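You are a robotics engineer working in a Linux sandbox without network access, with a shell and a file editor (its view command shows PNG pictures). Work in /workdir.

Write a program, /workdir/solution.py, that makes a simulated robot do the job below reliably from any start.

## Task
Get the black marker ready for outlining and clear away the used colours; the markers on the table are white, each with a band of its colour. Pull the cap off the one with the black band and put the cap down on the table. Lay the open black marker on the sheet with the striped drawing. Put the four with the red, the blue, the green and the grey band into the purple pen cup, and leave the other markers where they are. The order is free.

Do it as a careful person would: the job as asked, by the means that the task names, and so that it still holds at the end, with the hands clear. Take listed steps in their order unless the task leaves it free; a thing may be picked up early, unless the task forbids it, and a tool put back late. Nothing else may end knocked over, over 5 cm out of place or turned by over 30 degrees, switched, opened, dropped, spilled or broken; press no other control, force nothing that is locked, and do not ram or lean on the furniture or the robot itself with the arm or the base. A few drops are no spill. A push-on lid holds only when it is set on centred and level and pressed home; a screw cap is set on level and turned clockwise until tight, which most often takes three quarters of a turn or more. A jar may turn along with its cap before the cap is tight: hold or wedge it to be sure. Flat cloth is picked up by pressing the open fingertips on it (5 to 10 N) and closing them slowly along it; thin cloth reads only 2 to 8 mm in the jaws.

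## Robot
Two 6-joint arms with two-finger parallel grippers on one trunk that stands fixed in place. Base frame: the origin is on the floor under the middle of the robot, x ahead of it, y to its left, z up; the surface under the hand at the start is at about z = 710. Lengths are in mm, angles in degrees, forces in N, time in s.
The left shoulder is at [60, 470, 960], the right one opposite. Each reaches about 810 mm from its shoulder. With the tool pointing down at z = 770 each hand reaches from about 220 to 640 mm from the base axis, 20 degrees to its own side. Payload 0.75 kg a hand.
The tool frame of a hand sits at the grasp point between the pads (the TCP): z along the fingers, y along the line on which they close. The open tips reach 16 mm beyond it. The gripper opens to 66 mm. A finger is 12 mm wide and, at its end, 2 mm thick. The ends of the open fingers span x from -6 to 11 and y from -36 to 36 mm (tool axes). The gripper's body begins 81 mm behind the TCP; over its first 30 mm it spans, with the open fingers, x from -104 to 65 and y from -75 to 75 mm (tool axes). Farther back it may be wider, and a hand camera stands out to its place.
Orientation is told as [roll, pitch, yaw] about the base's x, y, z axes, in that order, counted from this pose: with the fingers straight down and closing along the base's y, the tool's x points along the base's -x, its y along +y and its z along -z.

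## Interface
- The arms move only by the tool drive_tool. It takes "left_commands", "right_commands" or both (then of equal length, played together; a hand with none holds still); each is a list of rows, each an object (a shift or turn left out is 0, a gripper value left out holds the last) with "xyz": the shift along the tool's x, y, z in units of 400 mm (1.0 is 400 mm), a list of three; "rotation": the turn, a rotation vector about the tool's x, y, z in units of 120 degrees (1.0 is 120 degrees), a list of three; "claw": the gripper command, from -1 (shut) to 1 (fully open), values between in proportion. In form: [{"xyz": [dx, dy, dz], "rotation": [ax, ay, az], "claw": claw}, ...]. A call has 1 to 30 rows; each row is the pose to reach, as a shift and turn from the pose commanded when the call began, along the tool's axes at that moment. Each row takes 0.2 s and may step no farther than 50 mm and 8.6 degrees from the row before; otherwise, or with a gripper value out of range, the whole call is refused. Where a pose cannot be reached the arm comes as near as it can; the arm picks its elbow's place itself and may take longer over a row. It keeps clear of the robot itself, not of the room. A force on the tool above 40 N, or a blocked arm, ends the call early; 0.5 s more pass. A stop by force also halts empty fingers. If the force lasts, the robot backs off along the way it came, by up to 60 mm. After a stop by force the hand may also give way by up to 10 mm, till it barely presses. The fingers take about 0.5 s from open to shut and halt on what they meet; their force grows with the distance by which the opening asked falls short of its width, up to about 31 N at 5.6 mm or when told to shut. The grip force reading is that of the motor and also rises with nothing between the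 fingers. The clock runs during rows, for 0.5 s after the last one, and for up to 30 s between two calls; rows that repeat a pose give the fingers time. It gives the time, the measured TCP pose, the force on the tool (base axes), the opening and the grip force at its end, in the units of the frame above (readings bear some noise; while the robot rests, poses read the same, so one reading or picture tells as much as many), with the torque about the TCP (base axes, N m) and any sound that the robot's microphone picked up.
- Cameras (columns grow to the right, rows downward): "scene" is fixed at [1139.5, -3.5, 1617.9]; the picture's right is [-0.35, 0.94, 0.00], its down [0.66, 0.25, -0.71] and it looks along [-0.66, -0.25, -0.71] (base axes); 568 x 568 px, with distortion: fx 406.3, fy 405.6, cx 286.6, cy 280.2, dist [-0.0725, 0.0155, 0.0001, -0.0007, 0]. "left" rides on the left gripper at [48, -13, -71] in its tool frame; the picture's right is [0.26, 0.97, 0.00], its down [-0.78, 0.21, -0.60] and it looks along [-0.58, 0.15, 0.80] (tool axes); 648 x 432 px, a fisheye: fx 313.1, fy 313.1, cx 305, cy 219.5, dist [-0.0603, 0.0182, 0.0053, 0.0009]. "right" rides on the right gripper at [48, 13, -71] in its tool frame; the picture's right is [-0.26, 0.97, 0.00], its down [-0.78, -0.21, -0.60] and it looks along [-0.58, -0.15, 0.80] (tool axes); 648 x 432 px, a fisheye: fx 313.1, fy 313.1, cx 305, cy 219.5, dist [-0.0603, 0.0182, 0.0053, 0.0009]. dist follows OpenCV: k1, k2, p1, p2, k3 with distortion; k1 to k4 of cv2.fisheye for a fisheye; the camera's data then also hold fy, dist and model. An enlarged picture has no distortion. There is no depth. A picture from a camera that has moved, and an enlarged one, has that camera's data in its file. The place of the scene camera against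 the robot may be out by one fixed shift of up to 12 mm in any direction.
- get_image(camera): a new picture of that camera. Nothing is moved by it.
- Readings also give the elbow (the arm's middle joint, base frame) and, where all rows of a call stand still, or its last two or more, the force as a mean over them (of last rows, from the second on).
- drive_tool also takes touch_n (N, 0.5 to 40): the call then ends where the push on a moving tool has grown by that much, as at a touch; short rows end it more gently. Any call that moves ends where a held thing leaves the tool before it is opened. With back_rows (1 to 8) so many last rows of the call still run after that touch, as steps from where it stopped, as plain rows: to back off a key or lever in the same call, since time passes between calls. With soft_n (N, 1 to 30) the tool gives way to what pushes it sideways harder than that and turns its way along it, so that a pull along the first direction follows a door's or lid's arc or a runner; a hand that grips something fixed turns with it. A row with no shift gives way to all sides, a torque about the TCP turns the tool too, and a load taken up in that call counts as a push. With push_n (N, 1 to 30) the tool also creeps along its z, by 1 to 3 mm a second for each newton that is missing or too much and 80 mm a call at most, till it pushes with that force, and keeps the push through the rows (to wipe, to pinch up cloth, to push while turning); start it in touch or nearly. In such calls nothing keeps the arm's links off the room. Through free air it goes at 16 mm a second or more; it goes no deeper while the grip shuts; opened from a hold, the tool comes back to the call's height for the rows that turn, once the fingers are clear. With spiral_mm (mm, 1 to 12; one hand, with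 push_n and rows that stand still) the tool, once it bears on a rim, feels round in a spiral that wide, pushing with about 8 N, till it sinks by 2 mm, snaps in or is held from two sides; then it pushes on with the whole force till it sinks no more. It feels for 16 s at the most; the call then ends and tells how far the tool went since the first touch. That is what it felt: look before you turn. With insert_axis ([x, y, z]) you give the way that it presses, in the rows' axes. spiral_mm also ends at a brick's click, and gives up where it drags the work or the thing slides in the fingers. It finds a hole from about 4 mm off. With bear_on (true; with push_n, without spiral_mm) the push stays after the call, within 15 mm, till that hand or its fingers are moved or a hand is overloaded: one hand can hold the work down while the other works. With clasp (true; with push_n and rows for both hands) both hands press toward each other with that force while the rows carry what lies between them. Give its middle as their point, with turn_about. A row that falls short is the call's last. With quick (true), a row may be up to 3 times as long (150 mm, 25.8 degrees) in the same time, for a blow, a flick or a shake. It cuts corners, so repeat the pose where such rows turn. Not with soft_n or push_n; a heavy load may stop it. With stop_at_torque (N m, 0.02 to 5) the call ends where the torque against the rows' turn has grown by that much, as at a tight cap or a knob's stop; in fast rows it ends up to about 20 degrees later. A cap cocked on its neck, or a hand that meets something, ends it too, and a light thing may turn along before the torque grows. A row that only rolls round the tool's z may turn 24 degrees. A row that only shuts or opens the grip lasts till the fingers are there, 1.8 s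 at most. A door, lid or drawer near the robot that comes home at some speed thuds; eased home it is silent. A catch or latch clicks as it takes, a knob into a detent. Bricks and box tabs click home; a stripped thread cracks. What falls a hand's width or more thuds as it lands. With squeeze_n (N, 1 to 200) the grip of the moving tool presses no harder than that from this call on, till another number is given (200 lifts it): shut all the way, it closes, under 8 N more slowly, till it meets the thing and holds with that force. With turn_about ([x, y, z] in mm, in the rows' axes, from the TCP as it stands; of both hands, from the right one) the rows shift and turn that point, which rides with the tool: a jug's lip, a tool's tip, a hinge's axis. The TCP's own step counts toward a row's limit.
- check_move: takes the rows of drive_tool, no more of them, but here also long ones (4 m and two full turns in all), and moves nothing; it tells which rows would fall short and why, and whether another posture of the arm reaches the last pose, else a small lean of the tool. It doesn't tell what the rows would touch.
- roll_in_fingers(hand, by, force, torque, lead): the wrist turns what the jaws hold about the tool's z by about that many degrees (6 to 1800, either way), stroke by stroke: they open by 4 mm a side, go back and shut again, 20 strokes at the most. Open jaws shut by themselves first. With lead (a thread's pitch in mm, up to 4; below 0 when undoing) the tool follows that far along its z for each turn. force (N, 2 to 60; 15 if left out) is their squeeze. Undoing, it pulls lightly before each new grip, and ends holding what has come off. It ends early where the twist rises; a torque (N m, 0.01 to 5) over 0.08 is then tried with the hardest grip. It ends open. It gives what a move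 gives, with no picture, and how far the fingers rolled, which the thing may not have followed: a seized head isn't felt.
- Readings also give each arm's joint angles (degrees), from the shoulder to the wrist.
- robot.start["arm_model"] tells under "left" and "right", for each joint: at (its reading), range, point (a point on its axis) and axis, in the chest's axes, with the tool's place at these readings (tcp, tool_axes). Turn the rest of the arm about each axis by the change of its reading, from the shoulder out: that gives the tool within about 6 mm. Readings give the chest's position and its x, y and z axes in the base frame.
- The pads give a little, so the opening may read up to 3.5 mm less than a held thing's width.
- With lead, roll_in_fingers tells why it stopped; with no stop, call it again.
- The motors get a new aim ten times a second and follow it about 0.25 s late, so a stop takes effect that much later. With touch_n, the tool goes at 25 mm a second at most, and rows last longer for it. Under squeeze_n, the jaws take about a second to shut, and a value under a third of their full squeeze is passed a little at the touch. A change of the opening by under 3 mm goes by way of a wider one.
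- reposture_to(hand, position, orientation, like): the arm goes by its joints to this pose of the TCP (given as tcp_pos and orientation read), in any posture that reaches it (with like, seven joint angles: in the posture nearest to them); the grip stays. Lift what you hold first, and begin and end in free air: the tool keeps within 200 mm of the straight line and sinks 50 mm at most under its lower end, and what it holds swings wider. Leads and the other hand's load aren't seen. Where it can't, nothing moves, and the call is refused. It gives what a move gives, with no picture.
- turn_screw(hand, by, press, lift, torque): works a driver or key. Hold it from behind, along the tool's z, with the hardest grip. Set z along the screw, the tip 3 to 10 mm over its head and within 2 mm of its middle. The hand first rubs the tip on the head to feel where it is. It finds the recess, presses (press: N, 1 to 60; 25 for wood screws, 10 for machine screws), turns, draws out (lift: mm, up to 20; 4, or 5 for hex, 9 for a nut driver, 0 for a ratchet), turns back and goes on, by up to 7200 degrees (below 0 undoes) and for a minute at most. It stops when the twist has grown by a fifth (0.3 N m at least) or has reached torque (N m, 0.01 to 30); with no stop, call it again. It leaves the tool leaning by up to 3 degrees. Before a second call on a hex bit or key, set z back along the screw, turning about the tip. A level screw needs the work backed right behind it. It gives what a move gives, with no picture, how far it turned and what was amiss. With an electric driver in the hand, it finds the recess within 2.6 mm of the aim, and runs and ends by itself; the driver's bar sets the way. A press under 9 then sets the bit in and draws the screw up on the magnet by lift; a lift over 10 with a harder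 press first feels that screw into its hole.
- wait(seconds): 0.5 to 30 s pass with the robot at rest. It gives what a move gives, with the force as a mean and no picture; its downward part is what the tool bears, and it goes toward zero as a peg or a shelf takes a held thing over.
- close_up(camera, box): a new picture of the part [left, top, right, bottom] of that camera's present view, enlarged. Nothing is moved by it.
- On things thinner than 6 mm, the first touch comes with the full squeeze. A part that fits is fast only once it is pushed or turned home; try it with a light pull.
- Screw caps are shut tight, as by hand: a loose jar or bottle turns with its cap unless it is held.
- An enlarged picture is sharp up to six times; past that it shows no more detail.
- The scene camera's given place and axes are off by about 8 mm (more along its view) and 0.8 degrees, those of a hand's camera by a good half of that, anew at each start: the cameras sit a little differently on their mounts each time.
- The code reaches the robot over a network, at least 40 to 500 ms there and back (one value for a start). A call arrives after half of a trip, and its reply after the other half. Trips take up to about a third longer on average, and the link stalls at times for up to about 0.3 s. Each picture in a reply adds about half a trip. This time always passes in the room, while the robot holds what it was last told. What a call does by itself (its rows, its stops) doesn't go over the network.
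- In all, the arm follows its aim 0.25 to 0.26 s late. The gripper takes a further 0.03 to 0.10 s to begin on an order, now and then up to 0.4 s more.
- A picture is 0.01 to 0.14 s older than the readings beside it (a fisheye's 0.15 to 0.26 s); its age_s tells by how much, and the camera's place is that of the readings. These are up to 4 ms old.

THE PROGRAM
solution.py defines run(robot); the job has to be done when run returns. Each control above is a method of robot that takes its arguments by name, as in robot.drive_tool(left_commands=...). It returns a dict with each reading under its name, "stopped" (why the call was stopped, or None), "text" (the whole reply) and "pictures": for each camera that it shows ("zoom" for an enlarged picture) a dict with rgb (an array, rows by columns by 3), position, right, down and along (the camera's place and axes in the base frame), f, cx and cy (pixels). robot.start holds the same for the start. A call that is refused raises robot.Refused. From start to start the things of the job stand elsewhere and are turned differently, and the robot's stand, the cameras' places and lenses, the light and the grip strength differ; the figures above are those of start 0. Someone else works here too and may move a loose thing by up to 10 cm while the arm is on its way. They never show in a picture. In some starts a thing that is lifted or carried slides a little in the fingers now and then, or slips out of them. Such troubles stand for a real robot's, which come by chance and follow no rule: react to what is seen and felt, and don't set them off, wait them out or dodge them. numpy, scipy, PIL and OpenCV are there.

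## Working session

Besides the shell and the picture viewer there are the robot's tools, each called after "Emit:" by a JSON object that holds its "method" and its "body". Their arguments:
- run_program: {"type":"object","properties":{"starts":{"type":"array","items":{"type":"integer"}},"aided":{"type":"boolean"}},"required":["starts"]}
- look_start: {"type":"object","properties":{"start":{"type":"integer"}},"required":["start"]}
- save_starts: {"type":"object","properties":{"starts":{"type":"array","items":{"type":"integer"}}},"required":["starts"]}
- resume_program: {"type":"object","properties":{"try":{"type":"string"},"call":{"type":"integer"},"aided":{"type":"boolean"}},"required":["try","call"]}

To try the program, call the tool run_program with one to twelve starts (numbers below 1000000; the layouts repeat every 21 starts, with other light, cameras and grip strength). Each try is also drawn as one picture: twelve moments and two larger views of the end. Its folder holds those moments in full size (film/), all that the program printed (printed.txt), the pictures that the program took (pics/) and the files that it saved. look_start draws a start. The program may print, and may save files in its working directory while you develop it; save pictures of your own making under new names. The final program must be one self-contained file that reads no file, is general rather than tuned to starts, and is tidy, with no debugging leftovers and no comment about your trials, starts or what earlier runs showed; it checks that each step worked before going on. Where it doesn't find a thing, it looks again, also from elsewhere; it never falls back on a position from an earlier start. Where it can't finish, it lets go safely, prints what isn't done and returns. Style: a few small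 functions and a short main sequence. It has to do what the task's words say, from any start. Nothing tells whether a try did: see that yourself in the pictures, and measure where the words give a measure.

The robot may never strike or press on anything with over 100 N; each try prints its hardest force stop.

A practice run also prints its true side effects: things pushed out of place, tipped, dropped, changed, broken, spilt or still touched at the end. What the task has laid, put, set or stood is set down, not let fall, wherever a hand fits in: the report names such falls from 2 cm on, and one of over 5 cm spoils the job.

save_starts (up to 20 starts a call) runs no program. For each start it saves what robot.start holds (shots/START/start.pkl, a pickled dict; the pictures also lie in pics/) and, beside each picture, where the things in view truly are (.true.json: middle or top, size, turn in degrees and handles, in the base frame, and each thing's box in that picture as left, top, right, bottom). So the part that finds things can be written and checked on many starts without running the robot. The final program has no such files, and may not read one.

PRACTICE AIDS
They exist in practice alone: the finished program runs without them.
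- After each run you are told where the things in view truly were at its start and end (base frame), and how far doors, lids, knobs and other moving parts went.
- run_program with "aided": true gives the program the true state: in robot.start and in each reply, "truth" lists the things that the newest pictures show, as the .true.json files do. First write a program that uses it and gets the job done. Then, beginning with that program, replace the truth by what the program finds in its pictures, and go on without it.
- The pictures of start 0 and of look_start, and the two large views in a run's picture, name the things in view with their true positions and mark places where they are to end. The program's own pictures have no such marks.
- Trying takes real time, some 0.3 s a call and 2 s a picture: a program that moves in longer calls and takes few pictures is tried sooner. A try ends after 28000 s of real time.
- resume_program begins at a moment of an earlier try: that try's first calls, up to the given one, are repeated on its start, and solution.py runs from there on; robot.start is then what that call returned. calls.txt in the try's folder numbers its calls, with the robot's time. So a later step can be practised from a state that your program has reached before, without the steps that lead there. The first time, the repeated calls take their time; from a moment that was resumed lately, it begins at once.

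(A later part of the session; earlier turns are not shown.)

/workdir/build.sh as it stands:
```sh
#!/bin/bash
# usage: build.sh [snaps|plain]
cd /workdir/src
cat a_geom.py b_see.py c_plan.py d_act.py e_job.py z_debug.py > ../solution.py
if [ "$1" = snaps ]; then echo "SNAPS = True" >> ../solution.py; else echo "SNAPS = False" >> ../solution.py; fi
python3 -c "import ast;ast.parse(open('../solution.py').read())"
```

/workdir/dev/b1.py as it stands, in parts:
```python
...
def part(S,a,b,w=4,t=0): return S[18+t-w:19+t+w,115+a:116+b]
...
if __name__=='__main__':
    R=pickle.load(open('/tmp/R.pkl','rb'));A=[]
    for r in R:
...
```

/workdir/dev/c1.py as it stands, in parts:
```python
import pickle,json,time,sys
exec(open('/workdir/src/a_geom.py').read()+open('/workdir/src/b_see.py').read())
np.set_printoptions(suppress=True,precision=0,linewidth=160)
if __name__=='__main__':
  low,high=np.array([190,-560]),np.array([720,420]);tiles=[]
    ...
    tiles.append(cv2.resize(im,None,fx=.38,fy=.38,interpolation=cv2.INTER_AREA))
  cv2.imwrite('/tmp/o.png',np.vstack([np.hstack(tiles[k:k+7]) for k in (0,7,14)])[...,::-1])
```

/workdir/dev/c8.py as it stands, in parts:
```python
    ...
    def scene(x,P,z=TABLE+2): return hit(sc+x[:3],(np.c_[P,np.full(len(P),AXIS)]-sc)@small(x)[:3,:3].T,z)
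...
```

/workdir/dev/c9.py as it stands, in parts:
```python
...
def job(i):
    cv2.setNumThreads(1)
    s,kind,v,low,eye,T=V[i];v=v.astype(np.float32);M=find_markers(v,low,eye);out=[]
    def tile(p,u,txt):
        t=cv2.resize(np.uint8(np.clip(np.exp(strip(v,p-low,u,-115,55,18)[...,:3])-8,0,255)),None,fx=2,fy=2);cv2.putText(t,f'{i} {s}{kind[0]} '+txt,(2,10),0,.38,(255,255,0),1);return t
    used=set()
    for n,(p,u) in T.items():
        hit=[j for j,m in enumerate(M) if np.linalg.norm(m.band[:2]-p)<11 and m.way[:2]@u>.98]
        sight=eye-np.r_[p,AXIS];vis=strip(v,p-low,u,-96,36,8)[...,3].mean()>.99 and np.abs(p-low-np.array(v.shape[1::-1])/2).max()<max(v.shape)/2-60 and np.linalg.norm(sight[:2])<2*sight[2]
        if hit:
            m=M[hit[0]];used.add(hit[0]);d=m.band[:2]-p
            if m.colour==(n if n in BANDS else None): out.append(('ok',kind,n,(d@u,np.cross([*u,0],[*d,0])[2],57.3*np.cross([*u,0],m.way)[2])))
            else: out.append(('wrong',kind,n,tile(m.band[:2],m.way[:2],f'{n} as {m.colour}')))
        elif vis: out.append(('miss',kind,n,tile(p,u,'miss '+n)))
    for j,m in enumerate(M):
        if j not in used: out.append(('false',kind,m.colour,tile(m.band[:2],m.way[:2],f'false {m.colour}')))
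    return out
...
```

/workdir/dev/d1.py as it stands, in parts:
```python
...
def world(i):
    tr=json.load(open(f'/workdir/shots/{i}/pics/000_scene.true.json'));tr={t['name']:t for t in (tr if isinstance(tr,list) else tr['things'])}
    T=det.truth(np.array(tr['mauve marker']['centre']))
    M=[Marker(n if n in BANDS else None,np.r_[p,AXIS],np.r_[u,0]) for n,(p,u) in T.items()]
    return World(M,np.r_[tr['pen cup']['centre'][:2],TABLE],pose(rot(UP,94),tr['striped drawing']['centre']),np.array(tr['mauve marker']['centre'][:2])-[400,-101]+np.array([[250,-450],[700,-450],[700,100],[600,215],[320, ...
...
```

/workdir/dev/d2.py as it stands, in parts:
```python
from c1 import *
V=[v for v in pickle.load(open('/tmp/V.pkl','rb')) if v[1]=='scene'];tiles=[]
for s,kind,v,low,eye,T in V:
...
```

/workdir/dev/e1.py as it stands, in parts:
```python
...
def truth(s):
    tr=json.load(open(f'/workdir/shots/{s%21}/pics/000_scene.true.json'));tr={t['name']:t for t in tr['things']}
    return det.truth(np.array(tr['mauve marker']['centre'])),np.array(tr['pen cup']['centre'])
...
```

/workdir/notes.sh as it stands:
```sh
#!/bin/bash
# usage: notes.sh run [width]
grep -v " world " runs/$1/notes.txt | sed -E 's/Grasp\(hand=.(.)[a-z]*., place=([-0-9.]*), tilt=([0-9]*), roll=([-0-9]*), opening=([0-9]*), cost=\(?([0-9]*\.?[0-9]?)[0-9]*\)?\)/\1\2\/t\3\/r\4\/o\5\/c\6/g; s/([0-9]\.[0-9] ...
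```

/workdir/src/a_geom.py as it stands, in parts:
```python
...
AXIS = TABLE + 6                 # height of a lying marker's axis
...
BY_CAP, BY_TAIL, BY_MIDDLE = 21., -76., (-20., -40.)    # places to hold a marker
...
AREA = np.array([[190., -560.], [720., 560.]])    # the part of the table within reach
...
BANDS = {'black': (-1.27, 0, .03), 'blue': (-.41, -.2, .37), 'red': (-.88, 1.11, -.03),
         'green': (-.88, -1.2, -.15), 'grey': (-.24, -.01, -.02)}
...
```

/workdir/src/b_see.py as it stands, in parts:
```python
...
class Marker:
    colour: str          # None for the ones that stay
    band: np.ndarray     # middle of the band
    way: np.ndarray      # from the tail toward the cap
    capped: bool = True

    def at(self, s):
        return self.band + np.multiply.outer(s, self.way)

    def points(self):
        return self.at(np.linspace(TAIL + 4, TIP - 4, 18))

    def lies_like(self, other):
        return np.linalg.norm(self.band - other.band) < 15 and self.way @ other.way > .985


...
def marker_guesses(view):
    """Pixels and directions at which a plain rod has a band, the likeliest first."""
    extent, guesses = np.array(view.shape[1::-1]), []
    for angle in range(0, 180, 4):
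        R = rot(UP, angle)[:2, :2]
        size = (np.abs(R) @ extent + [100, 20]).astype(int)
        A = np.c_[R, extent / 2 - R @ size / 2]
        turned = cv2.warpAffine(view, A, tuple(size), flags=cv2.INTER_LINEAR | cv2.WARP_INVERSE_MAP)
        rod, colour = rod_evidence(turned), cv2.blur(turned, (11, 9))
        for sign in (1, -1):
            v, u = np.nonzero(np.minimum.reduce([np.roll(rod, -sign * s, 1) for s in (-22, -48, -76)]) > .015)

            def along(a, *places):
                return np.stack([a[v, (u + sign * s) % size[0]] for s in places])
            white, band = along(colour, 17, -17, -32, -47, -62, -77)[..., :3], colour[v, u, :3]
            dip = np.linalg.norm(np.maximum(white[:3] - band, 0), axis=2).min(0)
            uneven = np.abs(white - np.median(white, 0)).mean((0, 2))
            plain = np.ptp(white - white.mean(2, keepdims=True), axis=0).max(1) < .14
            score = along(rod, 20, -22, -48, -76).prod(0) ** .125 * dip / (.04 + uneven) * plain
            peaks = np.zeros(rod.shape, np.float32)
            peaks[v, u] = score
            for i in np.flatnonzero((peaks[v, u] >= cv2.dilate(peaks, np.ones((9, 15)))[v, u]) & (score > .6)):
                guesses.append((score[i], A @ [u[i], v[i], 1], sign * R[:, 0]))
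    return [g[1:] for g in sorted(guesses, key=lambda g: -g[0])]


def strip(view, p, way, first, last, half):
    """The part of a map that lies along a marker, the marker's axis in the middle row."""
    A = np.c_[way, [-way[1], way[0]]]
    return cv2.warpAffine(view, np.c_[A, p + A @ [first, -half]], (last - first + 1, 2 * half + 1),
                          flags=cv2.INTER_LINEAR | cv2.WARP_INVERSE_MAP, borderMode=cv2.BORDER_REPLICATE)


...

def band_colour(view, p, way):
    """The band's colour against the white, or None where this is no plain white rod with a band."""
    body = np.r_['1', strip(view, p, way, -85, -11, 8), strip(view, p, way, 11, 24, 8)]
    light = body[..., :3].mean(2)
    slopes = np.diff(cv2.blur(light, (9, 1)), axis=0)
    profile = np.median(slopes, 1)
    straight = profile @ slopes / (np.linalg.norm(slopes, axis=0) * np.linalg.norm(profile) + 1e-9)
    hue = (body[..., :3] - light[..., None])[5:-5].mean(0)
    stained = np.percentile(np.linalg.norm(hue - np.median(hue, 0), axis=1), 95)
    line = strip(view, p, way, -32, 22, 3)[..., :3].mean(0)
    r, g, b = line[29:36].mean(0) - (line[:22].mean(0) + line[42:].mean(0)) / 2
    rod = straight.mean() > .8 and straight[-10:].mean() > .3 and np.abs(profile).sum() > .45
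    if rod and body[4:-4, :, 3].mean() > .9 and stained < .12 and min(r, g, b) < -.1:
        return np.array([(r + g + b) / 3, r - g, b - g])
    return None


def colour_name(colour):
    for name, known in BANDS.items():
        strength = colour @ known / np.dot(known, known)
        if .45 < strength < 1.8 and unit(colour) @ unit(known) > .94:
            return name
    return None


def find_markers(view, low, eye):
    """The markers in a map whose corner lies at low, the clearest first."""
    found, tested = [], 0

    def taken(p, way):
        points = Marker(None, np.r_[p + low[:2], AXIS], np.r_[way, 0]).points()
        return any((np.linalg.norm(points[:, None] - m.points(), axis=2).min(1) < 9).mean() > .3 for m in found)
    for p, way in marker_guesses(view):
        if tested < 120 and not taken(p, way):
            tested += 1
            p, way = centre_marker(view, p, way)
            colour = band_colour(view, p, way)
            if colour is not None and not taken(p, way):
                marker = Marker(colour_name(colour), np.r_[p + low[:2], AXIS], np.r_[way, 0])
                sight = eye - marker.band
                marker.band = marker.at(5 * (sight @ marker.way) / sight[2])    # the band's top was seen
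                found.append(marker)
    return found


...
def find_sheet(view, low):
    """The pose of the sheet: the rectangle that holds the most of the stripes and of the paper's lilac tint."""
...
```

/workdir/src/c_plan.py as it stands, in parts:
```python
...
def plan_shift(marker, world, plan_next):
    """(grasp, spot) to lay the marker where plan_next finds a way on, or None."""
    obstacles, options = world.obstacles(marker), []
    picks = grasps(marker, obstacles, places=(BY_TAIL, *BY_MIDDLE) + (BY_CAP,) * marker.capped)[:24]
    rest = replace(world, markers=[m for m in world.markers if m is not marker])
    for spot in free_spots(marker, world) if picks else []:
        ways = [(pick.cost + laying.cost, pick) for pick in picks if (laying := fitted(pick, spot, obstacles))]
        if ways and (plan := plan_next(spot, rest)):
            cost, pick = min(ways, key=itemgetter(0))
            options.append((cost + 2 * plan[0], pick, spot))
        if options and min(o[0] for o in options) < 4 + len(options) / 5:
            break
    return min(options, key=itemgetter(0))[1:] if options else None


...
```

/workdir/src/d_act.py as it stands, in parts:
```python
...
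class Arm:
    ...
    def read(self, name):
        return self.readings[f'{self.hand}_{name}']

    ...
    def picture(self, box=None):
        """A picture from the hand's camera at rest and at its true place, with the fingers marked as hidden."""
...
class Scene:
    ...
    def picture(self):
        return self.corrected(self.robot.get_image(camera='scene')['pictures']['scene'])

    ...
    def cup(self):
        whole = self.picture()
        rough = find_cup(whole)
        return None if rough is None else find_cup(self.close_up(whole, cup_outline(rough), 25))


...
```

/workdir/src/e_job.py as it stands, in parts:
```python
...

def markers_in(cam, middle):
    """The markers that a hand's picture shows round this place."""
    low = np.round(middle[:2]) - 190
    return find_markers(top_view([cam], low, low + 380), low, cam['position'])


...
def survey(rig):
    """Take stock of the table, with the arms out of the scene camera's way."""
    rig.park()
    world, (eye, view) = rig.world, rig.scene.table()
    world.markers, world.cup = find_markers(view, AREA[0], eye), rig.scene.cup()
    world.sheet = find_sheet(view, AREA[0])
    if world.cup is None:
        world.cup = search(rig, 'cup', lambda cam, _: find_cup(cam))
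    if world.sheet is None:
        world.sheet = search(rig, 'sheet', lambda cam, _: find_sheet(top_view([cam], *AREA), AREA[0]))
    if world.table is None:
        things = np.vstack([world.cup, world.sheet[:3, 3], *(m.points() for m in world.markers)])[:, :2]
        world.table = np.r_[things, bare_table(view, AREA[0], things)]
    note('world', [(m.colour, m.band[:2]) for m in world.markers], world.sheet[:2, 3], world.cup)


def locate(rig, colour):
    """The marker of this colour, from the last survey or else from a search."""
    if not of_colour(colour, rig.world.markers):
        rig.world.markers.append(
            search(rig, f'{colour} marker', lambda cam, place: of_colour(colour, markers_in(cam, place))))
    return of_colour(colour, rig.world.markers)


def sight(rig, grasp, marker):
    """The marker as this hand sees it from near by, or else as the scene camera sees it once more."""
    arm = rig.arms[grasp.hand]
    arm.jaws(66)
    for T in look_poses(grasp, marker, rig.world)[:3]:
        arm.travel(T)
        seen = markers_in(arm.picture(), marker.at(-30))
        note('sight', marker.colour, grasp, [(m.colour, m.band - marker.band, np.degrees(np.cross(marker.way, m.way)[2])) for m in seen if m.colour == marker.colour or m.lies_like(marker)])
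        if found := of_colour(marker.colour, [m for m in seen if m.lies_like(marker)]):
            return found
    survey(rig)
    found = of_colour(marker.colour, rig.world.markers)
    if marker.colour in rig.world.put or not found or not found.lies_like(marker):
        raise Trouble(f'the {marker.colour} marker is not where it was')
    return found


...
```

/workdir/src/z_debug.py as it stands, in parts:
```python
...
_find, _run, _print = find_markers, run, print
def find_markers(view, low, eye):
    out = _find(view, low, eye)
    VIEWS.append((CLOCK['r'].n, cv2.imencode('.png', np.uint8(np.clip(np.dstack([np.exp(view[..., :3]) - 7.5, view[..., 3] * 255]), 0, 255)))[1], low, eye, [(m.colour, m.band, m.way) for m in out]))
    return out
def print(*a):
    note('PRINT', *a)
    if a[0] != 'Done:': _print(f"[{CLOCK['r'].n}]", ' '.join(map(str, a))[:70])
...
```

```bash
cd /workdir; python3 - <<'EOF'
p='src/b_see.py';s=open(p).read()
s=s.replace('''            uneven = np.abs(white - np.median(white, 0)).mean((0, 2))
            plain = np.ptp(white - white.mean(2, keepdims=True), axis=0).max(1) < .14
''','''            white[0] = np.where(dip[:, None] > .8, white[1], white[0])      # a black one may have no cap
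            uneven = np.abs(white - np.median(white, 0)).mean((0, 2))
            plain = np.ptp(white - white.mean(2, keepdims=True), axis=0).max(1) < .14
''').replace("along(colour, 17, -17, -32, -47, -62, -77)","along(colour, 14, -17, -32, -47, -62, -77)")
a=s.index("def band_colour(");b=s.index("def colour_name(")
s=s[:a]+'''def inspect(view, p, way):
    """The band's colour against the white and whether a cap is on, or None where this is no white rod with a band."""
    barrel, cap, beyond = (strip(view, p, way, *ends, 8) for ends in ((-85, -11), (11, 27), (-126, -108)))

    def slopes(part):
        return np.diff(cv2.blur(part[..., :3].mean(2), (9, 1)), axis=0)

    def hue(part):
        return (part[..., :3] - part[..., :3].mean(2, keepdims=True))[5:-5].mean(0)

    def stain(part):
        return np.percentile(np.linalg.norm(hue(part) - np.median(hue(barrel), 0), axis=1), 90)

    def likeness(part):
        return (profile @ slopes(part) / (np.linalg.norm(slopes(part), axis=0) * np.linalg.norm(profile) + 1e-9)).mean()

    def share(part):
        return (profile @ slopes(part)).mean() / (profile @ profile + 1e-9)
    profile = np.median(slopes(barrel), 1)
    line = strip(view, p, way, -32, 22, 3)[..., :3].mean(0)
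    capped = likeness(cap) > .3 and stain(cap) < .15
    r, g, b = line[29:36].mean(0) - np.mean([line[:22].mean(0), line[42:].mean(0)][:1 + capped], 0)
    FEAT[:] = likeness(barrel), np.abs(profile).sum(), stain(barrel), likeness(cap), share(cap), stain(cap), share(beyond), likeness(beyond), (r + g + b) / 3
    rod = likeness(barrel) > .8 and np.abs(profile).sum() > .45 and stain(barrel) < .1
    if rod and barrel[4:-4, :, 3].mean() > .9 and min(r, g, b) < -.1:
        return np.array([(r + g + b) / 3, r - g, b - g]), capped
    return None


FEAT = []
'''+s[b:]
s=s.replace('''            colour = band_colour(view, p, way)
            if colour is not None and not taken(p, way):
                marker = Marker(colour_name(colour), np.r_[p + low[:2], AXIS], np.r_[way, 0])
''','''            colour, capped = inspect(view, p, way) or (None, False)
            if colour is not None and (capped or colour_name(colour) == 'black') and not taken(p, way):
                marker = Marker(colour_name(colour), np.r_[p + low[:2], AXIS], np.r_[way, 0], capped)
                marker.feat = list(FEAT)
''')
open(p,'w').write(s)
EOF
cat > dev/f1.py <<'EOF'
from c1 import *
import det,glob,os
from multiprocessing import Pool
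from collections import Counter
np.set_printoptions(suppress=True,precision=2,linewidth=200)
def truth(s):
    tr=json.load(open(f'/workdir/shots/{s%21}/pics/000_scene.true.json'));tr={t['name']:t for t in tr['things']}
    return det.truth(np.array(tr['mauve marker']['centre']))
V=[]
for a in sys.argv[1:]:
    if a=='old': V+=[(f'o{s}',k,v,low,eye,T,11,True) for s,k,v,low,eye,T in pickle.load(open('/tmp/V.pkl','rb'))]
    else:
        for f in sorted(glob.glob(f'/workdir/runs/{a}*/views.pkl')):
            r=f.split('/')[-2];T=truth(int(r.split('start')[1]))
            for n,png,low,eye,ms in pickle.load(open(f,'rb')): V.append((f'{r[1:3]}_{r[9:]}:{n}','scene' if eye[0]>900 else 'hover',png,low,eye,T,18,False))
def load(v):
    if v.ndim==3: return v.astype(np.float32)
    im=cv2.imdecode(v,-1).astype(np.float32);return np.dstack([np.log(im[...,:3]+8),im[...,3]/255])
def job(i):
    cv2.setNumThreads(1)
    s,kind,v,low,eye,T,tol,full=V[i];v=load(v);M=find_markers(v,low,eye);out=[]
    def tile(p,u,txt):
        t=np.exp(strip(v,p-low,u,-125,55,18)[...,:3])-8;t=cv2.resize(np.uint8(np.clip(t*190/np.percentile(t,95),0,255)),None,fx=1.7,fy=1.7);cv2.putText(t,f'{s}{kind[0]} '+txt,(2,10),0,.38,(255,255,0),1);return t
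    used=set()
    for n,(p,u) in T.items():
        hit=[j for j,m in enumerate(M) if np.linalg.norm(m.band[:2]-p)<tol and m.way[:2]@u>.98]
        hit.sort(key=lambda j:np.linalg.norm(M[j].band[:2]-p))
        sight=eye-np.r_[p,AXIS];vis=strip(v,p-low,u,-96,36,8)[...,3].mean()>.99 and np.abs(p-low-np.array(v.shape[1::-1])/2).max()<max(v.shape)/2-60 and np.linalg.norm(sight[:2])<2*sight[2]
        if n not in BANDS: used|={j for j in hit if M[j].colour is None}
        if hit:
            m=M[hit[0]];used.add(hit[0]);d=m.band[:2]-p
            if m.colour==(n if n in BANDS else None): out.append(('ok',kind,n,(d@u,np.cross([*u,0],[*d,0])[2],57.3*np.cross([*u,0],m.way)[2]),getattr(m,'feat',0),s))
            else: out.append(('wrong',kind,n,tile(m.band[:2],m.way[:2],f'{n} as {m.colour}'),getattr(m,'feat',0),s))
        elif vis and (full or n not in BANDS and kind=='scene'): out.append(('miss',kind,n,tile(p,u,'miss '+n),None,s))
    for j,m in enumerate(M):
        if j not in used: out.append(('false',kind,m.colour,tile(m.band[:2],m.way[:2],f'{m.colour} {m.capped}'),getattr(m,'feat',0),s))
    return out
if __name__=='__main__':
    R=sum(Pool(2).map(job,range(len(V))),[]);pickle.dump(R,open('/tmp/R.pkl','wb'))
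    for k in('scene','plain','hover'):
        print(k,sorted(Counter((r[0],r[2] if r[0]!='ok' else '') for r in R if r[1]==k).items(),key=str))
    tiles=[r[3] for r in sorted([r for r in R if r[0]!='ok'],key=lambda r:(r[0],str(r[2]),r[1]))][:72];tiles+=[tiles[0]*0]*(-len(tiles)%4)
    cv2.imwrite('/tmp/o.png',np.vstack([np.hstack(tiles[k:k+4]) for k in range(0,len(tiles),4)])[...,::-1])
EOF
cd dev; time python3 f1.py old 010; cat > f2.py <<'EOF'
import pickle,numpy as np
np.set_printoptions(suppress=True,precision=2,linewidth=200)
R=pickle.load(open('/tmp/R.pkl','rb'))
print('      likeB  prof stainB likeC shareC stainC shareBey likeBey bright')
for c in('grey','black','blue','red','green'):
    F=np.array([r[4] for r in R if r[0]=='ok' and r[2]==c]);print(c,len(F),'\n',np.percentile(F,[0,5,95,100],axis=0))
for r in R:
    if r[0] in('false','wrong') and r[2]: print(r[5],r[1],r[2],np.array(r[4]))
EOF
python3 f2.py
```

```text
scene [(('false', 'black'), 10), (('false', 'grey'), 6), (('miss', 'green'), 3), (('miss', 'grey'), 5), (('ok', ''), 147)]
plain [(('false', 'black'), 1), (('false', 'grey'), 7), (('miss', 'red'), 1), (('ok', ''), 303)]
hover [(('false', 'black'), 4), (('false', 'grey'), 5), (('miss', 'grey'), 1), (('ok', ''), 110)]
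      likeB  prof stainB likeC shareC stainC shareBey likeBey bright
grey 69 
 [[ 0.9   1.06  0.01  0.77  0.62  0.02 -0.04 -0.52 -0.31]
 [ 0.94  1.16  0.01  0.87  0.71  0.02 -0.01 -0.33 -0.3 ]
 [ 0.99  1.79  0.05  0.99  1.29  0.04  0.02  0.57 -0.18]
 [ 1.    1.96  0.06  0.99  1.47  0.06  0.22  0.6  -0.13]]
black 78 
 [[ 0.8   0.65  0.01  0.    0.    0.02 -0.76 -0.78 -1.61]
 [ 0.81  0.71  0.01  0.11  0.07  0.02 -0.64 -0.74 -1.57]
 [ 1.    1.38  0.07  0.98  1.08  0.08  0.02  0.25 -0.99]
 [ 1.    1.78  0.09  0.99  1.12  0.11  0.3   0.55 -0.98]]
blue 67 
 [[ 0.88  0.47  0.    0.56  0.19  0.   -0.01 -0.33 -0.58]
 [ 0.9   0.54  0.    0.7   0.38  0.01 -0.01 -0.22 -0.49]
 [ 1.    1.8   0.02  1.    1.15  0.02  0.01  0.48 -0.36]
 [ 1.    2.23  0.03  1.    1.54  0.05  0.02  0.6  -0.3 ]]
red 45 
 [[ 0.83  0.78  0.    0.72  0.36  0.   -0.33 -0.57 -1.05]
 [ 0.91  0.83  0.    0.79  0.62  0.01 -0.15 -0.48 -1.  ]
 [ 1.    1.72  0.01  0.97  1.11  0.03  0.01  0.17 -0.89]
 [ 1.    1.78  0.02  0.99  1.26  0.04  0.16  0.22 -0.85]]
green 23 
 [[ 0.97  0.89  0.02  0.89  0.63  0.02 -0.12 -0.55 -1.17]
 [ 0.97  0.89  0.02  0.89  0.63  0.03 -0.08 -0.55 -1.15]
 [ 1.    1.58  0.03  0.99  1.08  0.04  0.11  0.56 -0.85]
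 [ 1.    1.66  0.03  0.99  1.11  0.04  0.24  0.63 -0.82]]
o1 hover grey [ 0.92  0.84  0.04  0.59  0.4   0.1   0.99  0.49 -0.3 ]
o2 scene black [ 0.9   1.34  0.03 -0.14  0.03  0.09  0.72  0.59 -0.64]
o2 plain grey [ 0.96  0.92  0.01  0.78  0.51  0.01 -0.02 -0.14 -0.18]
o2 plain grey [ 0.95  1.91  0.06  0.46  0.22  0.06  0.03  0.16 -0.17]
o3 hover grey [ 0.9   0.82  0.1   0.95  0.69  0.05  0.82  0.89 -0.18]
o3 plain grey [ 0.9   2.43  0.08  0.34  0.17  0.13  0.03  0.03 -0.18]
o3 hover grey [ 0.87  0.48  0.01  0.39  0.61  0.02  0.04  0.28 -0.2 ]
o4 scene black [ 0.93  1.17  0.04  0.24  0.17  0.05  0.76  0.74 -0.96]
o4 plain grey [ 0.87  1.11  0.04  0.5   0.05  0.03 -0.05 -0.06 -0.2 ]
o5 scene black [ 0.97  1.49  0.05  0.19  0.1   0.07  0.89  0.95 -0.94]
o5 plain grey [ 0.93  1.26  0.04  0.36  0.22  0.08  0.62  0.55 -0.29]
o7 scene black [ 0.9   1.5   0.05 -0.05  0.05  0.08  0.51  0.5  -0.93]
o9 scene black [ 0.95  1.53  0.03 -0.11  0.03  0.11  0.94  0.86 -0.83]
o9 plain black [ 0.86  1.04  0.04  0.28  0.23  0.22  0.45  0.48 -0.67]
o9 plain grey [ 0.97  1.25  0.04  0.36  0.22  0.08  0.23  0.32 -0.32]
o11 plain grey [ 0.92  1.2   0.03  0.47  0.25  0.07 -0.12 -0.26 -0.28]
o11 hover grey [ 0.89  0.81  0.04  0.46  0.33  0.09  1.7   0.88 -0.26]
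o11 hover black [ 0.92  1.18  0.05  0.56  0.31  0.05  0.65  0.79 -0.84]
10_2:120 scene black [ 0.97  1.42  0.03 -0.07  0.06  0.09  1.08  0.99 -0.63]
10_2:241 hover grey [ 1.    1.76  0.03  0.4   0.02  0.02 -0.14 -0.25 -0.37]
10_6:113 scene black [ 0.88  1.    0.04 -0.16 -0.03  0.1   0.43  0.6  -0.92]
10_6:231 scene grey [ 0.99  0.51  0.01  0.87  0.65  0.04  0.81  0.95 -0.17]
10_6:290 scene grey [ 0.99  0.5   0.01  0.86  0.64  0.04  0.83  0.96 -0.17]
10_6:342 scene grey [ 0.99  0.45  0.01  0.8   0.61  0.04  0.92  0.98 -0.17]
10_6:401 scene black [ 0.99  0.69  0.01  0.96  0.82  0.01 -0.01 -0.18 -1.62]
10_6:401 scene grey [ 0.99  0.48  0.01  0.85  0.63  0.04  0.85  0.96 -0.17]
10_6:410 hover black [ 0.85  1.33  0.02  0.38  0.35  0.04 -0.19 -0.13 -1.25]
10_6:425 scene black [ 0.99  0.69  0.02  0.96  0.82  0.01 -0.01 -0.26 -1.61]
10_6:425 scene grey [ 0.99  0.53  0.01  0.9   0.71  0.04  0.78  0.94 -0.17]
10_6:434 hover black [ 0.88  1.35  0.02  0.49  0.46  0.03  0.05  0.09 -1.18]
10_6:443 hover black [ 0.99  1.39  0.01  0.95  1.18  0.03  0.02  0.16 -1.29]
10_6:535 scene black [ 0.97  0.73  0.04 -0.    0.01  0.32  0.32  0.2  -1.36]
10_6:535 scene grey [ 0.99  0.48  0.01  0.83  0.62  0.04  0.85  0.97 -0.17]
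real	3m19.052s
user	6m7.037s
sys	0m5.384s
```

View /tmp/o.png

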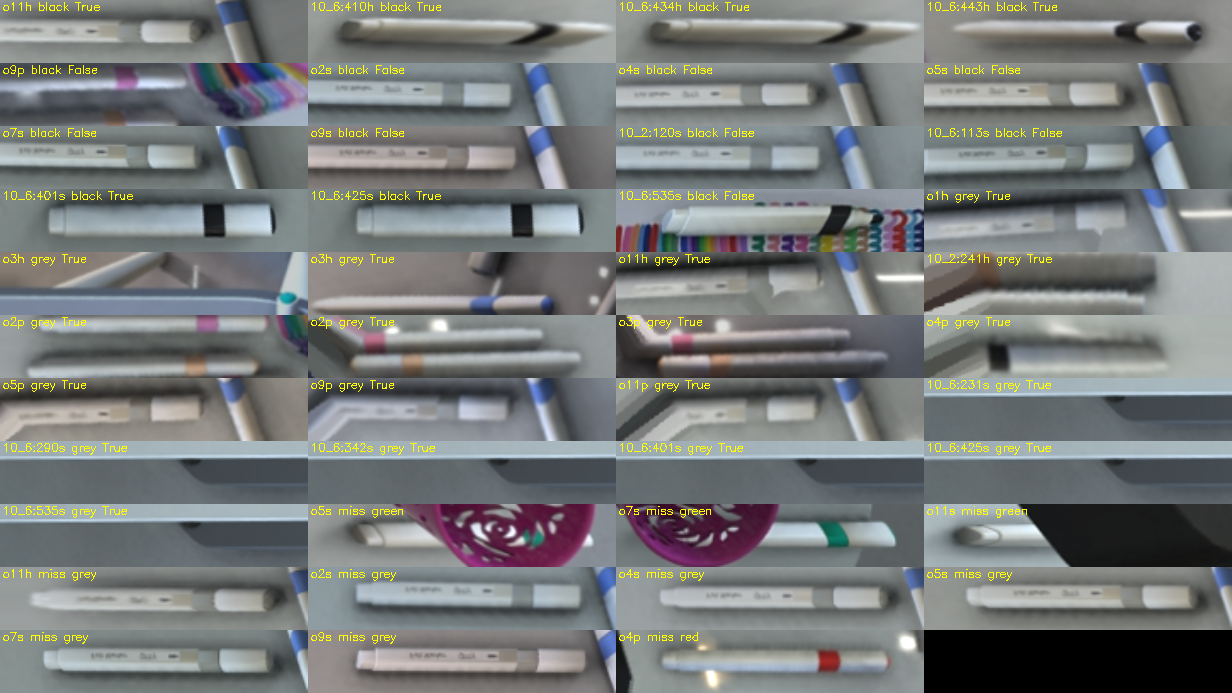

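```bash
cd /workdir; python3 - <<'EOF'
p='src/b_see.py';s=open(p).read()
a=s.index("def inspect(");b=s.index("def colour_name(")
s=s[:a]+'''def band_colour(view, p, way, uncapped):
    """The band's colour against the white, or None where this is no plain white rod with a band."""
    def slopes(part):
        return np.diff(cv2.blur(part[..., :3].mean(2), (9, 1)), axis=0)

    def hue(part):
        return (part[..., :3] - part[..., :3].mean(2, keepdims=True))[5:-5].mean(0)

    def stain(part):
        return np.percentile(np.linalg.norm(hue(part) - np.median(hue(barrel), 0), axis=1), 90)

    def likeness(part):
        return (profile @ slopes(part) / (np.linalg.norm(slopes(part), axis=0) * np.linalg.norm(profile) + 1e-9)).mean()

    def share(part):
        return (profile @ slopes(part)).mean() / (profile @ profile + 1e-9)
    barrel, cap, beyond = (strip(view, p, way, *ends, 8) for ends in ((-85, -11), (11, 27), (-126, -108)))
    profile = np.median(slopes(barrel), 1)
    rod = likeness(barrel) > .8 and np.abs(profile).sum() > .45 and stain(barrel) < .1 and share(beyond) < .5
    capped = likeness(cap) > .3 and stain(cap) < .15
    line = strip(view, p, way, -32, 22, 3)[..., :3].mean(0)
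    r, g, b = line[29:36].mean(0) - np.mean([line[:22].mean(0), line[42:].mean(0)][:1 + capped], 0)
    colour = np.array([(r + g + b) / 3, r - g, b - g])
    FEAT[:] = likeness(barrel), np.abs(profile).sum(), stain(barrel), likeness(cap), share(cap), stain(cap), share(beyond), likeness(beyond), (r + g + b) / 3
    if colour_name(colour) == 'grey':        # so faint that a shadow can pass for it
        capped = capped and likeness(cap) > .65 and share(cap) > .45
    if rod and barrel[4:-4, :, 3].mean() > .9 and min(r, g, b) < -.1:
        return colour if capped or uncapped and colour_name(colour) == 'black' else None
    return None


FEAT = []
'''+s[b:]
s=s.replace('''            colour, capped = inspect(view, p, way) or (None, False)
            if colour is not None and (capped or colour_name(colour) == 'black') and not taken(p, way):
                marker = Marker(colour_name(colour), np.r_[p + low[:2], AXIS], np.r_[way, 0], capped)
''','''            colour = band_colour(view, p, way, uncapped)
            if colour is not None and not taken(p, way):
                marker = Marker(colour_name(colour), np.r_[p + low[:2], AXIS], np.r_[way, 0])
''').replace("    capped: bool = True\n","").replace('''def find_markers(view, low, eye):
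    """The markers in a map whose corner lies at low, the clearest first."""''','''def find_markers(view, low, eye, uncapped):
    """The markers in a map whose corner lies at low, the clearest first; the black one may be uncapped."""''')
open(p,'w').write(s)
p='src/c_plan.py';s=open(p).read()
s=s.replace("places=(BY_TAIL, *BY_MIDDLE) + (BY_CAP,) * marker.capped)[:24]","places=(BY_TAIL, *BY_MIDDLE) + (BY_CAP,) * (world.cap is None))[:24]")
open(p,'w').write(s)
p='src/e_job.py';s=open(p).read()
s=s.replace("def markers_in(cam, middle):","def markers_in(cam, middle, world):").replace("low, cam['position'])","low, cam['position'], world.cap is not None)").replace("find_markers(view, AREA[0], eye), rig.scene.cup()\n    world.sheet = find_sheet(view, AREA[0])","find_markers(view, AREA[0], eye, world.cap is not None), rig.scene.cup()\n    world.sheet = find_sheet(view, AREA[0])").replace("markers_in(cam, place))))","markers_in(cam, place, rig.world))))").replace("markers_in(arm.picture(), marker.at(-30))","markers_in(arm.picture(), marker.at(-30), rig.world)")
open(p,'w').write(s)
p='src/z_debug.py';s=open(p).read()
s=s.replace("def find_markers(view, low, eye):\n    out = _find(view, low, eye)","def find_markers(view, low, eye, uncapped):\n    out = _find(view, low, eye, uncapped)").replace("[(m.colour, m.band, m.way) for m in out]))","[(m.colour, m.band, m.way) for m in out], uncapped))")
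open(p,'w').write(s)
p='dev/f1.py';s=open(p).read()
s=s.replace("for n,png,low,eye,ms in pickle.load(open(f,'rb')): V.append((f'{r[1:3]}_{r[9:]}:{n}',","for n,png,low,eye,ms,*unc in pickle.load(open(f,'rb')): V.append((f'{r[1:3]}_{r[9:]}:{n}'+'U'*bool(unc and unc[0]),").replace("find_markers(v,low,eye)","find_markers(v,low,eye,s.endswith('U'))").replace("{m.colour} {m.capped}","{m.colour}")
open(p,'w').write(s)
EOF
./build.sh snaps
```

```text
(no output)
```

Emit:
{"method": "run_program", "body": {"starts": [1,3,10,19]}}

```text
start 1: the program ran to its end; ended at 1309 s after 861 calls; force stops 0; side effects: none; picture: runs/011_start1/film.png
truly, at the start (base frame, mm): black marker middle [517.0, -187.0, 716.0], turned -88.0 degrees; white table top [440.0, -305.0, 710.0], turned -90.0 degrees; striped drawing middle [352.0, -277.0, 711.0], its own corners [[240.0, -134.0, 710.0], [255.0, -429.0, 719.0], [463.0, -417.0, 726.0], [438.0, -131.0, 730.0]], 100% lying open; red marker middle [296.0, -11.0, 716.0], turned -177.0 degrees; pen cup middle [402.0, 154.0, 759.0], turned -166.0 degrees; grey marker middle [518.0, 16.0, 716.0], turned 79.0 degrees; cornflower blue marker middle [540.0, -80.0, 716.0], turned -26.0 degrees; emerald green marker middle [308.0, 234.0, 716.0], turned -44.0 degrees; mauve marker cap middle [413.0, -105.0, 716.0], turned 87.0 degrees; rose pink marker cap middle [453.0, -111.0, 716.0], turned 101.0 degrees; peach marker cap middle [436.0, -92.0, 716.0], turned 103.0 degrees; mauve marker middle [400.0, -51.0, 716.0], turned 86.0 degrees; black marker cap middle [522.0, -133.0, 716.0], turned -101.0 degrees; rose pink marker middle [442.0, -57.0, 716.0], turned 103.0 degrees; peach marker middle [425.0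, -39.0, 716.0], turned 101.0 degrees; cornflower blue marker cap middle [488.0, -62.0, 716.0], turned -16.0 degrees
truly, at the end (base frame, mm): black marker middle [362.0, -271.0, 716.0], turned -158.0 degrees; white table top [440.0, -305.0, 710.0], turned -90.0 degrees; striped drawing middle [358.0, -277.0, 711.0], its own corners [[240.0, -138.0, 710.0], [267.0, -433.0, 719.0], [474.0, -413.0, 726.0], [438.0, -128.0, 730.0]], 100% lying open; red marker middle [406.0, 177.0, 774.0], turned -177.0 degrees; pen cup middle [402.0, 154.0, 759.0], turned -166.0 degrees; grey marker middle [412.0, 155.0, 770.0], turned -33.0 degrees; cornflower blue marker middle [418.0, 144.0, 772.0], turned -147.0 degrees; emerald green marker middle [405.0, 165.0, 776.0], turned 150.0 degrees; emerald green marker cap middle [424.0, 169.0, 826.0], turned 150.0 degrees; red marker cap middle [429.0, 181.0, 824.0], turned -177.0 degrees; grey marker cap middle [436.0, 171.0, 816.0], turned -33.0 degrees; cornflower blue marker cap middle [439.0, 158.0, 820.0], turned -147.0 degrees; black marker cap middle [326.0, 246.0, 716.0], turned -100.0 degrees
truly, parts that move: table drawer slides from 0 (shut) to 300 (open) mm: 0 at the start, 0 to 0 on the way, 0 at the end

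start 3: the program ran to its end; ended at 1043 s after 841 calls; force stops 0; side effects: none; picture: runs/011_start3/film.png
truly, at the start (base frame, mm): black marker middle [517.0, -137.0, 716.0], turned -88.0 degrees; white table top [440.0, -255.0, 710.0], turned -90.0 degrees; striped drawing middle [352.0, -227.0, 711.0], its own corners [[240.0, -84.0, 710.0], [255.0, -379.0, 719.0], [463.0, -367.0, 726.0], [438.0, -81.0, 730.0]], 100% lying open; red marker middle [296.0, 39.0, 716.0], turned -177.0 degrees; pen cup middle [411.0, 197.0, 759.0], turned 140.0 degrees; grey marker middle [518.0, 66.0, 716.0], turned 79.0 degrees; cornflower blue marker middle [540.0, -30.0, 716.0], turned -26.0 degrees; emerald green marker middle [308.0, 284.0, 716.0], turned -44.0 degrees; mauve marker cap middle [413.0, -55.0, 716.0], turned 87.0 degrees; peach marker cap middle [436.0, -42.0, 716.0], turned 103.0 degrees; rose pink marker cap middle [453.0, -61.0, 716.0], turned 101.0 degrees; mauve marker middle [400.0, -1.0, 716.0], turned 86.0 degrees; rose pink marker middle [442.0, -7.0, 716.0], turned 103.0 degrees; peach marker middle [425.0, 11.0, 716.0], turned 101.0 degrees; red marker cap middle [348.0, 55.0, 716.0], turned -154.0 degrees; cornflower blue marker cap middle [488.0, -12.0, 716.0], turned -16.0 degrees
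truly, at the end (base frame, mm): black marker middle [359.0, -224.0, 716.0], turned -5.0 degrees; white table top [440.0, -255.0, 710.0], turned -90.0 degrees; striped drawing middle [356.0, -228.0, 711.0], its own corners [[239.0, -89.0, 710.0], [265.0, -384.0, 719.0], [472.0, -365.0, 726.0], [437.0, -80.0, 730.0]], 100% lying open; red marker middle [423.0, 196.0, 777.0], turned 152.0 degrees; pen cup middle [412.0, 197.0, 759.0], turned 140.0 degrees; grey marker middle [422.0, 208.0, 774.0], turned 69.0 degrees; cornflower blue marker middle [432.0, 188.0, 775.0], turned -160.0 degrees; emerald green marker middle [410.0, 195.0, 777.0], turned -170.0 degrees; emerald green marker cap middle [426.0, 196.0, 829.0], turned -170.0 degrees; red marker cap middle [438.0, 196.0, 829.0], turned 152.0 degrees; black marker cap middle [273.0, 138.0, 716.0], turned -82.0 degrees; cornflower blue marker cap middle [450.0, 194.0, 826.0], turned -160.0 degrees; grey marker cap middle [393.0, 208.0, 728.0], turned 69.0 degrees
truly, parts that move: table drawer slides from 0 (shut) to 300 (open) mm: 0 at the start, 0 to 0 on the way, 0 at the end
[247] the left fingers did not come down on the table
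[359] the left fingers did not come down on the table

start 10: the program ran to its end; ended at 929 s after 736 calls; force stops 0; side effects: none; picture: runs/011_start10/film.png
truly, at the start (base frame, mm): black marker middle [517.0, -187.0, 716.0], turned -88.0 degrees; white table top [440.0, -305.0, 710.0], turned -90.0 degrees; striped drawing middle [352.0, -276.0, 711.0], its own corners [[240.0, -133.0, 710.0], [255.0, -429.0, 719.0], [463.0, -417.0, 726.0], [438.0, -131.0, 730.0]], 100% lying open; red marker middle [296.0, -11.0, 716.0], turned -177.0 degrees; pen cup middle [430.0, 98.0, 759.0], turned 120.0 degrees; grey marker middle [518.0, 16.0, 716.0], turned 79.0 degrees; cornflower blue marker middle [540.0, -80.0, 716.0], turned -26.0 degrees; emerald green marker middle [308.0, 234.0, 716.0], turned -44.0 degrees; mauve marker cap middle [413.0, -104.0, 716.0], turned 87.0 degrees; peach marker cap middle [436.0, -92.0, 716.0], turned 103.0 degrees; mauve marker middle [400.0, -51.0, 716.0], turned 86.0 degrees; rose pink marker cap middle [453.0, -111.0, 716.0], turned 101.0 degrees; red marker cap middle [348.0, 5.0, 716.0], turned -154.0 degrees; peach marker middle [425.0, -39.0, 716.0], turned 101.0 degrees; rose pink marker middle [442.0, -57.0, 716.0], turned 103.0 degrees; cornflower blue marker cap middle [488.0, -62.0, 716.0], turned -16.0 degrees
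truly, at the end (base frame, mm): black marker middle [359.0, -272.0, 716.0], turned -3.0 degrees; white table top [440.0, -305.0, 710.0], turned -90.0 degrees; striped drawing middle [355.0, -278.0, 711.0], its own corners [[232.0, -143.0, 710.0], [269.0, -436.0, 719.0], [475.0, -410.0, 726.0], [430.0, -126.0, 730.0]], 100% lying open; red marker middle [445.0, 97.0, 773.0], turned -152.0 degrees; pen cup middle [431.0, 98.0, 759.0], turned 120.0 degrees; grey marker middle [447.0, 86.0, 773.0], turned 9.0 degrees; cornflower blue marker middle [446.0, 110.0, 775.0], turned -147.0 degrees; emerald green marker middle [431.0, 100.0, 773.0], turned -179.0 degrees; black marker cap middle [304.0, 135.0, 716.0], turned -82.0 degrees; cornflower blue marker cap middle [463.0, 121.0, 825.0], turned -147.0 degrees; emerald green marker cap middle [456.0, 98.0, 822.0], turned -179.0 degrees; red marker cap middle [468.0, 109.0, 821.0], turned -152.0 degrees; grey marker cap middle [470.0, 97.0, 821.0], turned 9.0 degrees
truly, parts that move: table drawer slides from 0 (shut) to 300 (open) mm: 0 at the start, 0 to 0 on the way, 0 at the end
[345] the right fingers did not come down on the table

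start 19: the program ran to its end; ended at 3226 s after 1968 calls; force stops 0; side effects: marker green on the floor; marker green/cap on the floor; marker green/cap was dropped, not set down; picture: runs/011_start19/film.png
truly, at the start (base frame, mm): black marker middle [517.0, -187.0, 716.0], turned -88.0 degrees; white table top [440.0, -305.0, 710.0], turned -90.0 degrees; striped drawing middle [352.0, -276.0, 711.0], its own corners [[240.0, -133.0, 710.0], [255.0, -429.0, 719.0], [463.0, -417.0, 726.0], [438.0, -131.0, 730.0]], 100% lying open; red marker middle [296.0, -11.0, 716.0], turned -177.0 degrees; pen cup middle [305.0, 87.0, 759.0], turned 1.0 degrees; grey marker middle [518.0, 16.0, 716.0], turned 79.0 degrees; cornflower blue marker middle [540.0, -80.0, 716.0], turned -26.0 degrees; emerald green marker middle [308.0, 234.0, 716.0], turned -44.0 degrees; red marker cap middle [348.0, 5.0, 716.0], turned -154.0 degrees; emerald green marker cap middle [306.0, 288.0, 716.0], turned -22.0 degrees; mauve marker cap middle [413.0, -104.0, 716.0], turned 87.0 degrees; mauve marker middle [400.0, -51.0, 716.0], turned 86.0 degrees; peach marker middle [425.0, -39.0, 716.0], turned 101.0 degrees; peach marker cap middle [436.0, -92.0, 716.0], turned 103.0 degrees; rose pink marker cap middle [453.0, -111.0, 716.0], turned 101.0 degrees; rose pink marker middle [442.0, -57.0, 716.0], turned 103.0 degrees
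truly, at the end (base frame, mm): black marker middle [363.0, -275.0, 716.0], turned 1.0 degrees; white table top [440.0, -305.0, 710.0], turned -90.0 degrees; striped drawing middle [356.0, -277.0, 711.0], its own corners [[238.0, -139.0, 710.0], [266.0, -433.0, 719.0], [473.0, -412.0, 726.0], [436.0, -128.0, 730.0]], 100% lying open; red marker middle [297.0, 80.0, 774.0], turned 139.0 degrees; pen cup middle [305.0, 88.0, 759.0], turned 1.0 degrees; grey marker middle [316.0, 78.0, 774.0], turned 47.0 degrees; cornflower blue marker middle [314.0, 98.0, 771.0], turned -99.0 degrees; cornflower blue marker cap middle [305.0, 125.0, 817.0], turned -99.0 degrees
truly, parts that move: table drawer slides from 0 (shut) to 300 (open) mm: 0 at the start, 0 to 0 on the way, 0 at the end
[632] the marker could not be brought into the cup
[754] the marker could not be brought into the cup
[877] the marker could not be brought into the cup
[1002] the marker could not be brought into the cup
[1128] the marker could not be brought into the cup
[1247] the marker could not be brought into the cup
[1366] the marker could not be brought into the cup
[1478] the marker slipped out of the left hand
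[1478] Not done: put the green marker into the cup
[1578] the right hand did not get to its place
```

```bash
cd /workdir; ./notes.sh 011_start19 170 | awk -F'[[ ]' '$2>500 && $2<760 || $2>1400' | head -70; ls runs/011_start19/*.jpg | sed 's/.*snap_//' | tr '\n' ' ' | cut -c1-500
```

```text
[506 664s] search cup [ 290. -280. 716.] None
[513 678s] search cup [ 290. -280. 716.] None
[520 692s] search cup [ 290. -280. 716.] None
[531 720s] search cup [ 290. -140. 716.] [300.5 94.1 710. ]
[535 731s] PRINT Done: put the red marker into the cup
[551 752s] search cup [ 290. -420. 716.] None
[558 768s] search cup [ 290. -420. 716.] None
[563 777s] search cup [ 290. -420. 716.] None
[572 796s] search cup [ 290. -280. 716.] None
[579 810s] search cup [ 290. -280. 716.] None
[586 824s] search cup [ 290. -280. 716.] None
[597 852s] search cup [ 290. -140. 716.] [300.7 93.3 710. ]
[607 875s] sight green l21.0/t22/r12/o36/c1.1 [('green', ([ 2.5, -1.9, 0. ]), (-0.49))]
[623 892s] lower [25.3 22.8 21.4 19. 16.3] [ 7.2 5.8 5.1 12.8] [-1.6 0.9 16.6] [-5.2, -1.4, -1.1]
[623 892s] tips -1.52
[624 894s] grip 10.8 21.0 [-1.1 1.7 5. ]
[632 908s] cup (1.0, ([ 0., -1., 0.]), 15) None
[632 908s] PRINT the marker could not be brought into the cup
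[648 928s] lower [25.2 22.7 20.9 17.4 16.9] [ 6.7 7.7 7. 14.3] [ 0.3 0.2 17. ] [-5.5, 0.7, 1.9]
[648 928s] tips 1.56
[673 964s] search cup [ 290. -420. 716.] None
[680 980s] search cup [ 290. -420. 716.] None
[685 988s] search cup [ 290. -420. 716.] None
[694 1008s] search cup [ 290. -280. 716.] None
[701 1022s] search cup [ 290. -280. 716.] None
[708 1036s] search cup [ 290. -280. 716.] None
[719 1064s] search cup [ 290. -140. 716.] [300.8 93.9 710. ]
[729 1087s] sight green l21.0/t22/r12/o36/c1.1 [('green', ([ 2.5, -1.7, 0. ]), (5.16e-15))]
[747 1105s] lower [23.3 20.2 17.9 16.4 16.3] [ 8.1 8.7 11.1 19.1] [ 0.8 -0.4 16.5] [-5.1, 0.9, 5.8]
[747 1105s] tips -1.48
[748 1107s] grip 11.2 20.2 [0.7 0.5 4. ]
[754 1120s] cup (1.0, ([ 0., -1., 0.]), 15) None
[754 1120s] PRINT the marker could not be brought into the cup
[1405 2248s] search cup [ 290. -420. 716.] None
[1412 2263s] search cup [ 290. -420. 716.] None
[1417 2272s] search cup [ 290. -420. 716.] None
[1426 2291s] search cup [ 290. -280. 716.] None
[1433 2305s] search cup [ 290. -280. 716.] None
[1440 2320s] search cup [ 290. -280. 716.] None
[1451 2347s] search cup [ 290. -140. 716.] [300.5 93.3 710. ]
[1461 2371s] sight green l21.0/t22/r12/o36/c1.1 [('green', ([ 2.5, -1.7, 0. ]), (1.98e-16))]
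[1475 2386s] lower [24.6 21.8 19.7 17.5 16.3] [ 7.6 8.5 8. 15.3] [-0.5 -0.4 16.4] [-6.5, 0.0, 2.9]
[1475 2386s] tips -1.61
[1476 2387s] grip 11.1 21.4 [ 0.7 -0.4 4.4]
[1478 2391s] STOPPED stopped in row 8 (left hand): the held thing left the tool; the commanded pose is now the [306.4, 274.1, 876.6] [4.6, -3.1, -0.6] [22.5, 3.2, 0.0, 12
[1478 2391s] SOUND heard thud, thud, thud
[1478 2391s] PRINT the marker slipped out of the left hand
[1478 2391s] PRINT Not done: put the green marker into the cup
[1497 2421s] search cup [ 290. -420. 716.] None
[1504 2437s] search cup [ 290. -420. 716.] None
[1509 2445s] search cup [ 290. -420. 716.] None
[1518 2465s] search cup [ 290. -280. 716.] None
[1525 2479s] search cup [ 290. -280. 716.] None
[1532 2493s] search cup [ 290. -280. 716.] None
[1543 2521s] search cup [ 290. -140. 716.] [300.5 93.8 710. ]
[1547 2532s] shift Marker(colour='black', band=([490., 0., 716.]), way=([-0.2, 1. , 0. ]))
[1554 2546s] sight black r-76.0/t22/r0/o36/c0.0 [('black', ([-0.2, 0.5, 0. ]), (-1.99))]
[1569 2562s] lower [21.2 19. 15.6 15.2 15.1] [ 6. 6.4 9.9 12.2] [ 0.2 0.6 15.2] [-14.2, -6.0, 7.8]
[1569 2562s] tips 1.87
[1570 2563s] grip 11.7 20.8 [1. 0.7 3.3]
[1578 2573s] PRINT the right hand did not get to its place
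[1599 2592s] lower [18.6 17.7 16.1 15.1 15. ] [ 8.2 7.3 10.2 12.7] [ 1.2 1. 15.2] [-8.4, -0.3, 6.1]
[1599 2592s] tips 1.96
[1625 2629s] search cup [ 290. -420. 716.] None
[1632 2645s] search cup [ 290. -420. 716.] None
[1637 2654s] search cup [ 290. -420. 716.] None
[1646 2673s] search cup [ 290. -280. 716.] None
[1653 2687s] search cup [ 290. -280. 716.] None
[1660 2702s] search cup [ 290. -280. 716.] None
[1671 2729s] search cup [ 290. -140. 716.] [300.8 93.8 710. ]
1024_lay.jpg 1149_lay.jpg 1266_lay.jpg 1384_lay.jpg 149_over.jpg 1603_lay.jpg 163_over.jpg 1728_lay.jpg 1868_pulled.jpg 1896_lay.jpg 195_out.jpg 264_over.jpg 297_out.jpg 378_lay.jpg 434_over.jpg 465_out.jpg 652_lay.jpg 775_lay.jpg 901_lay.jpg 
```

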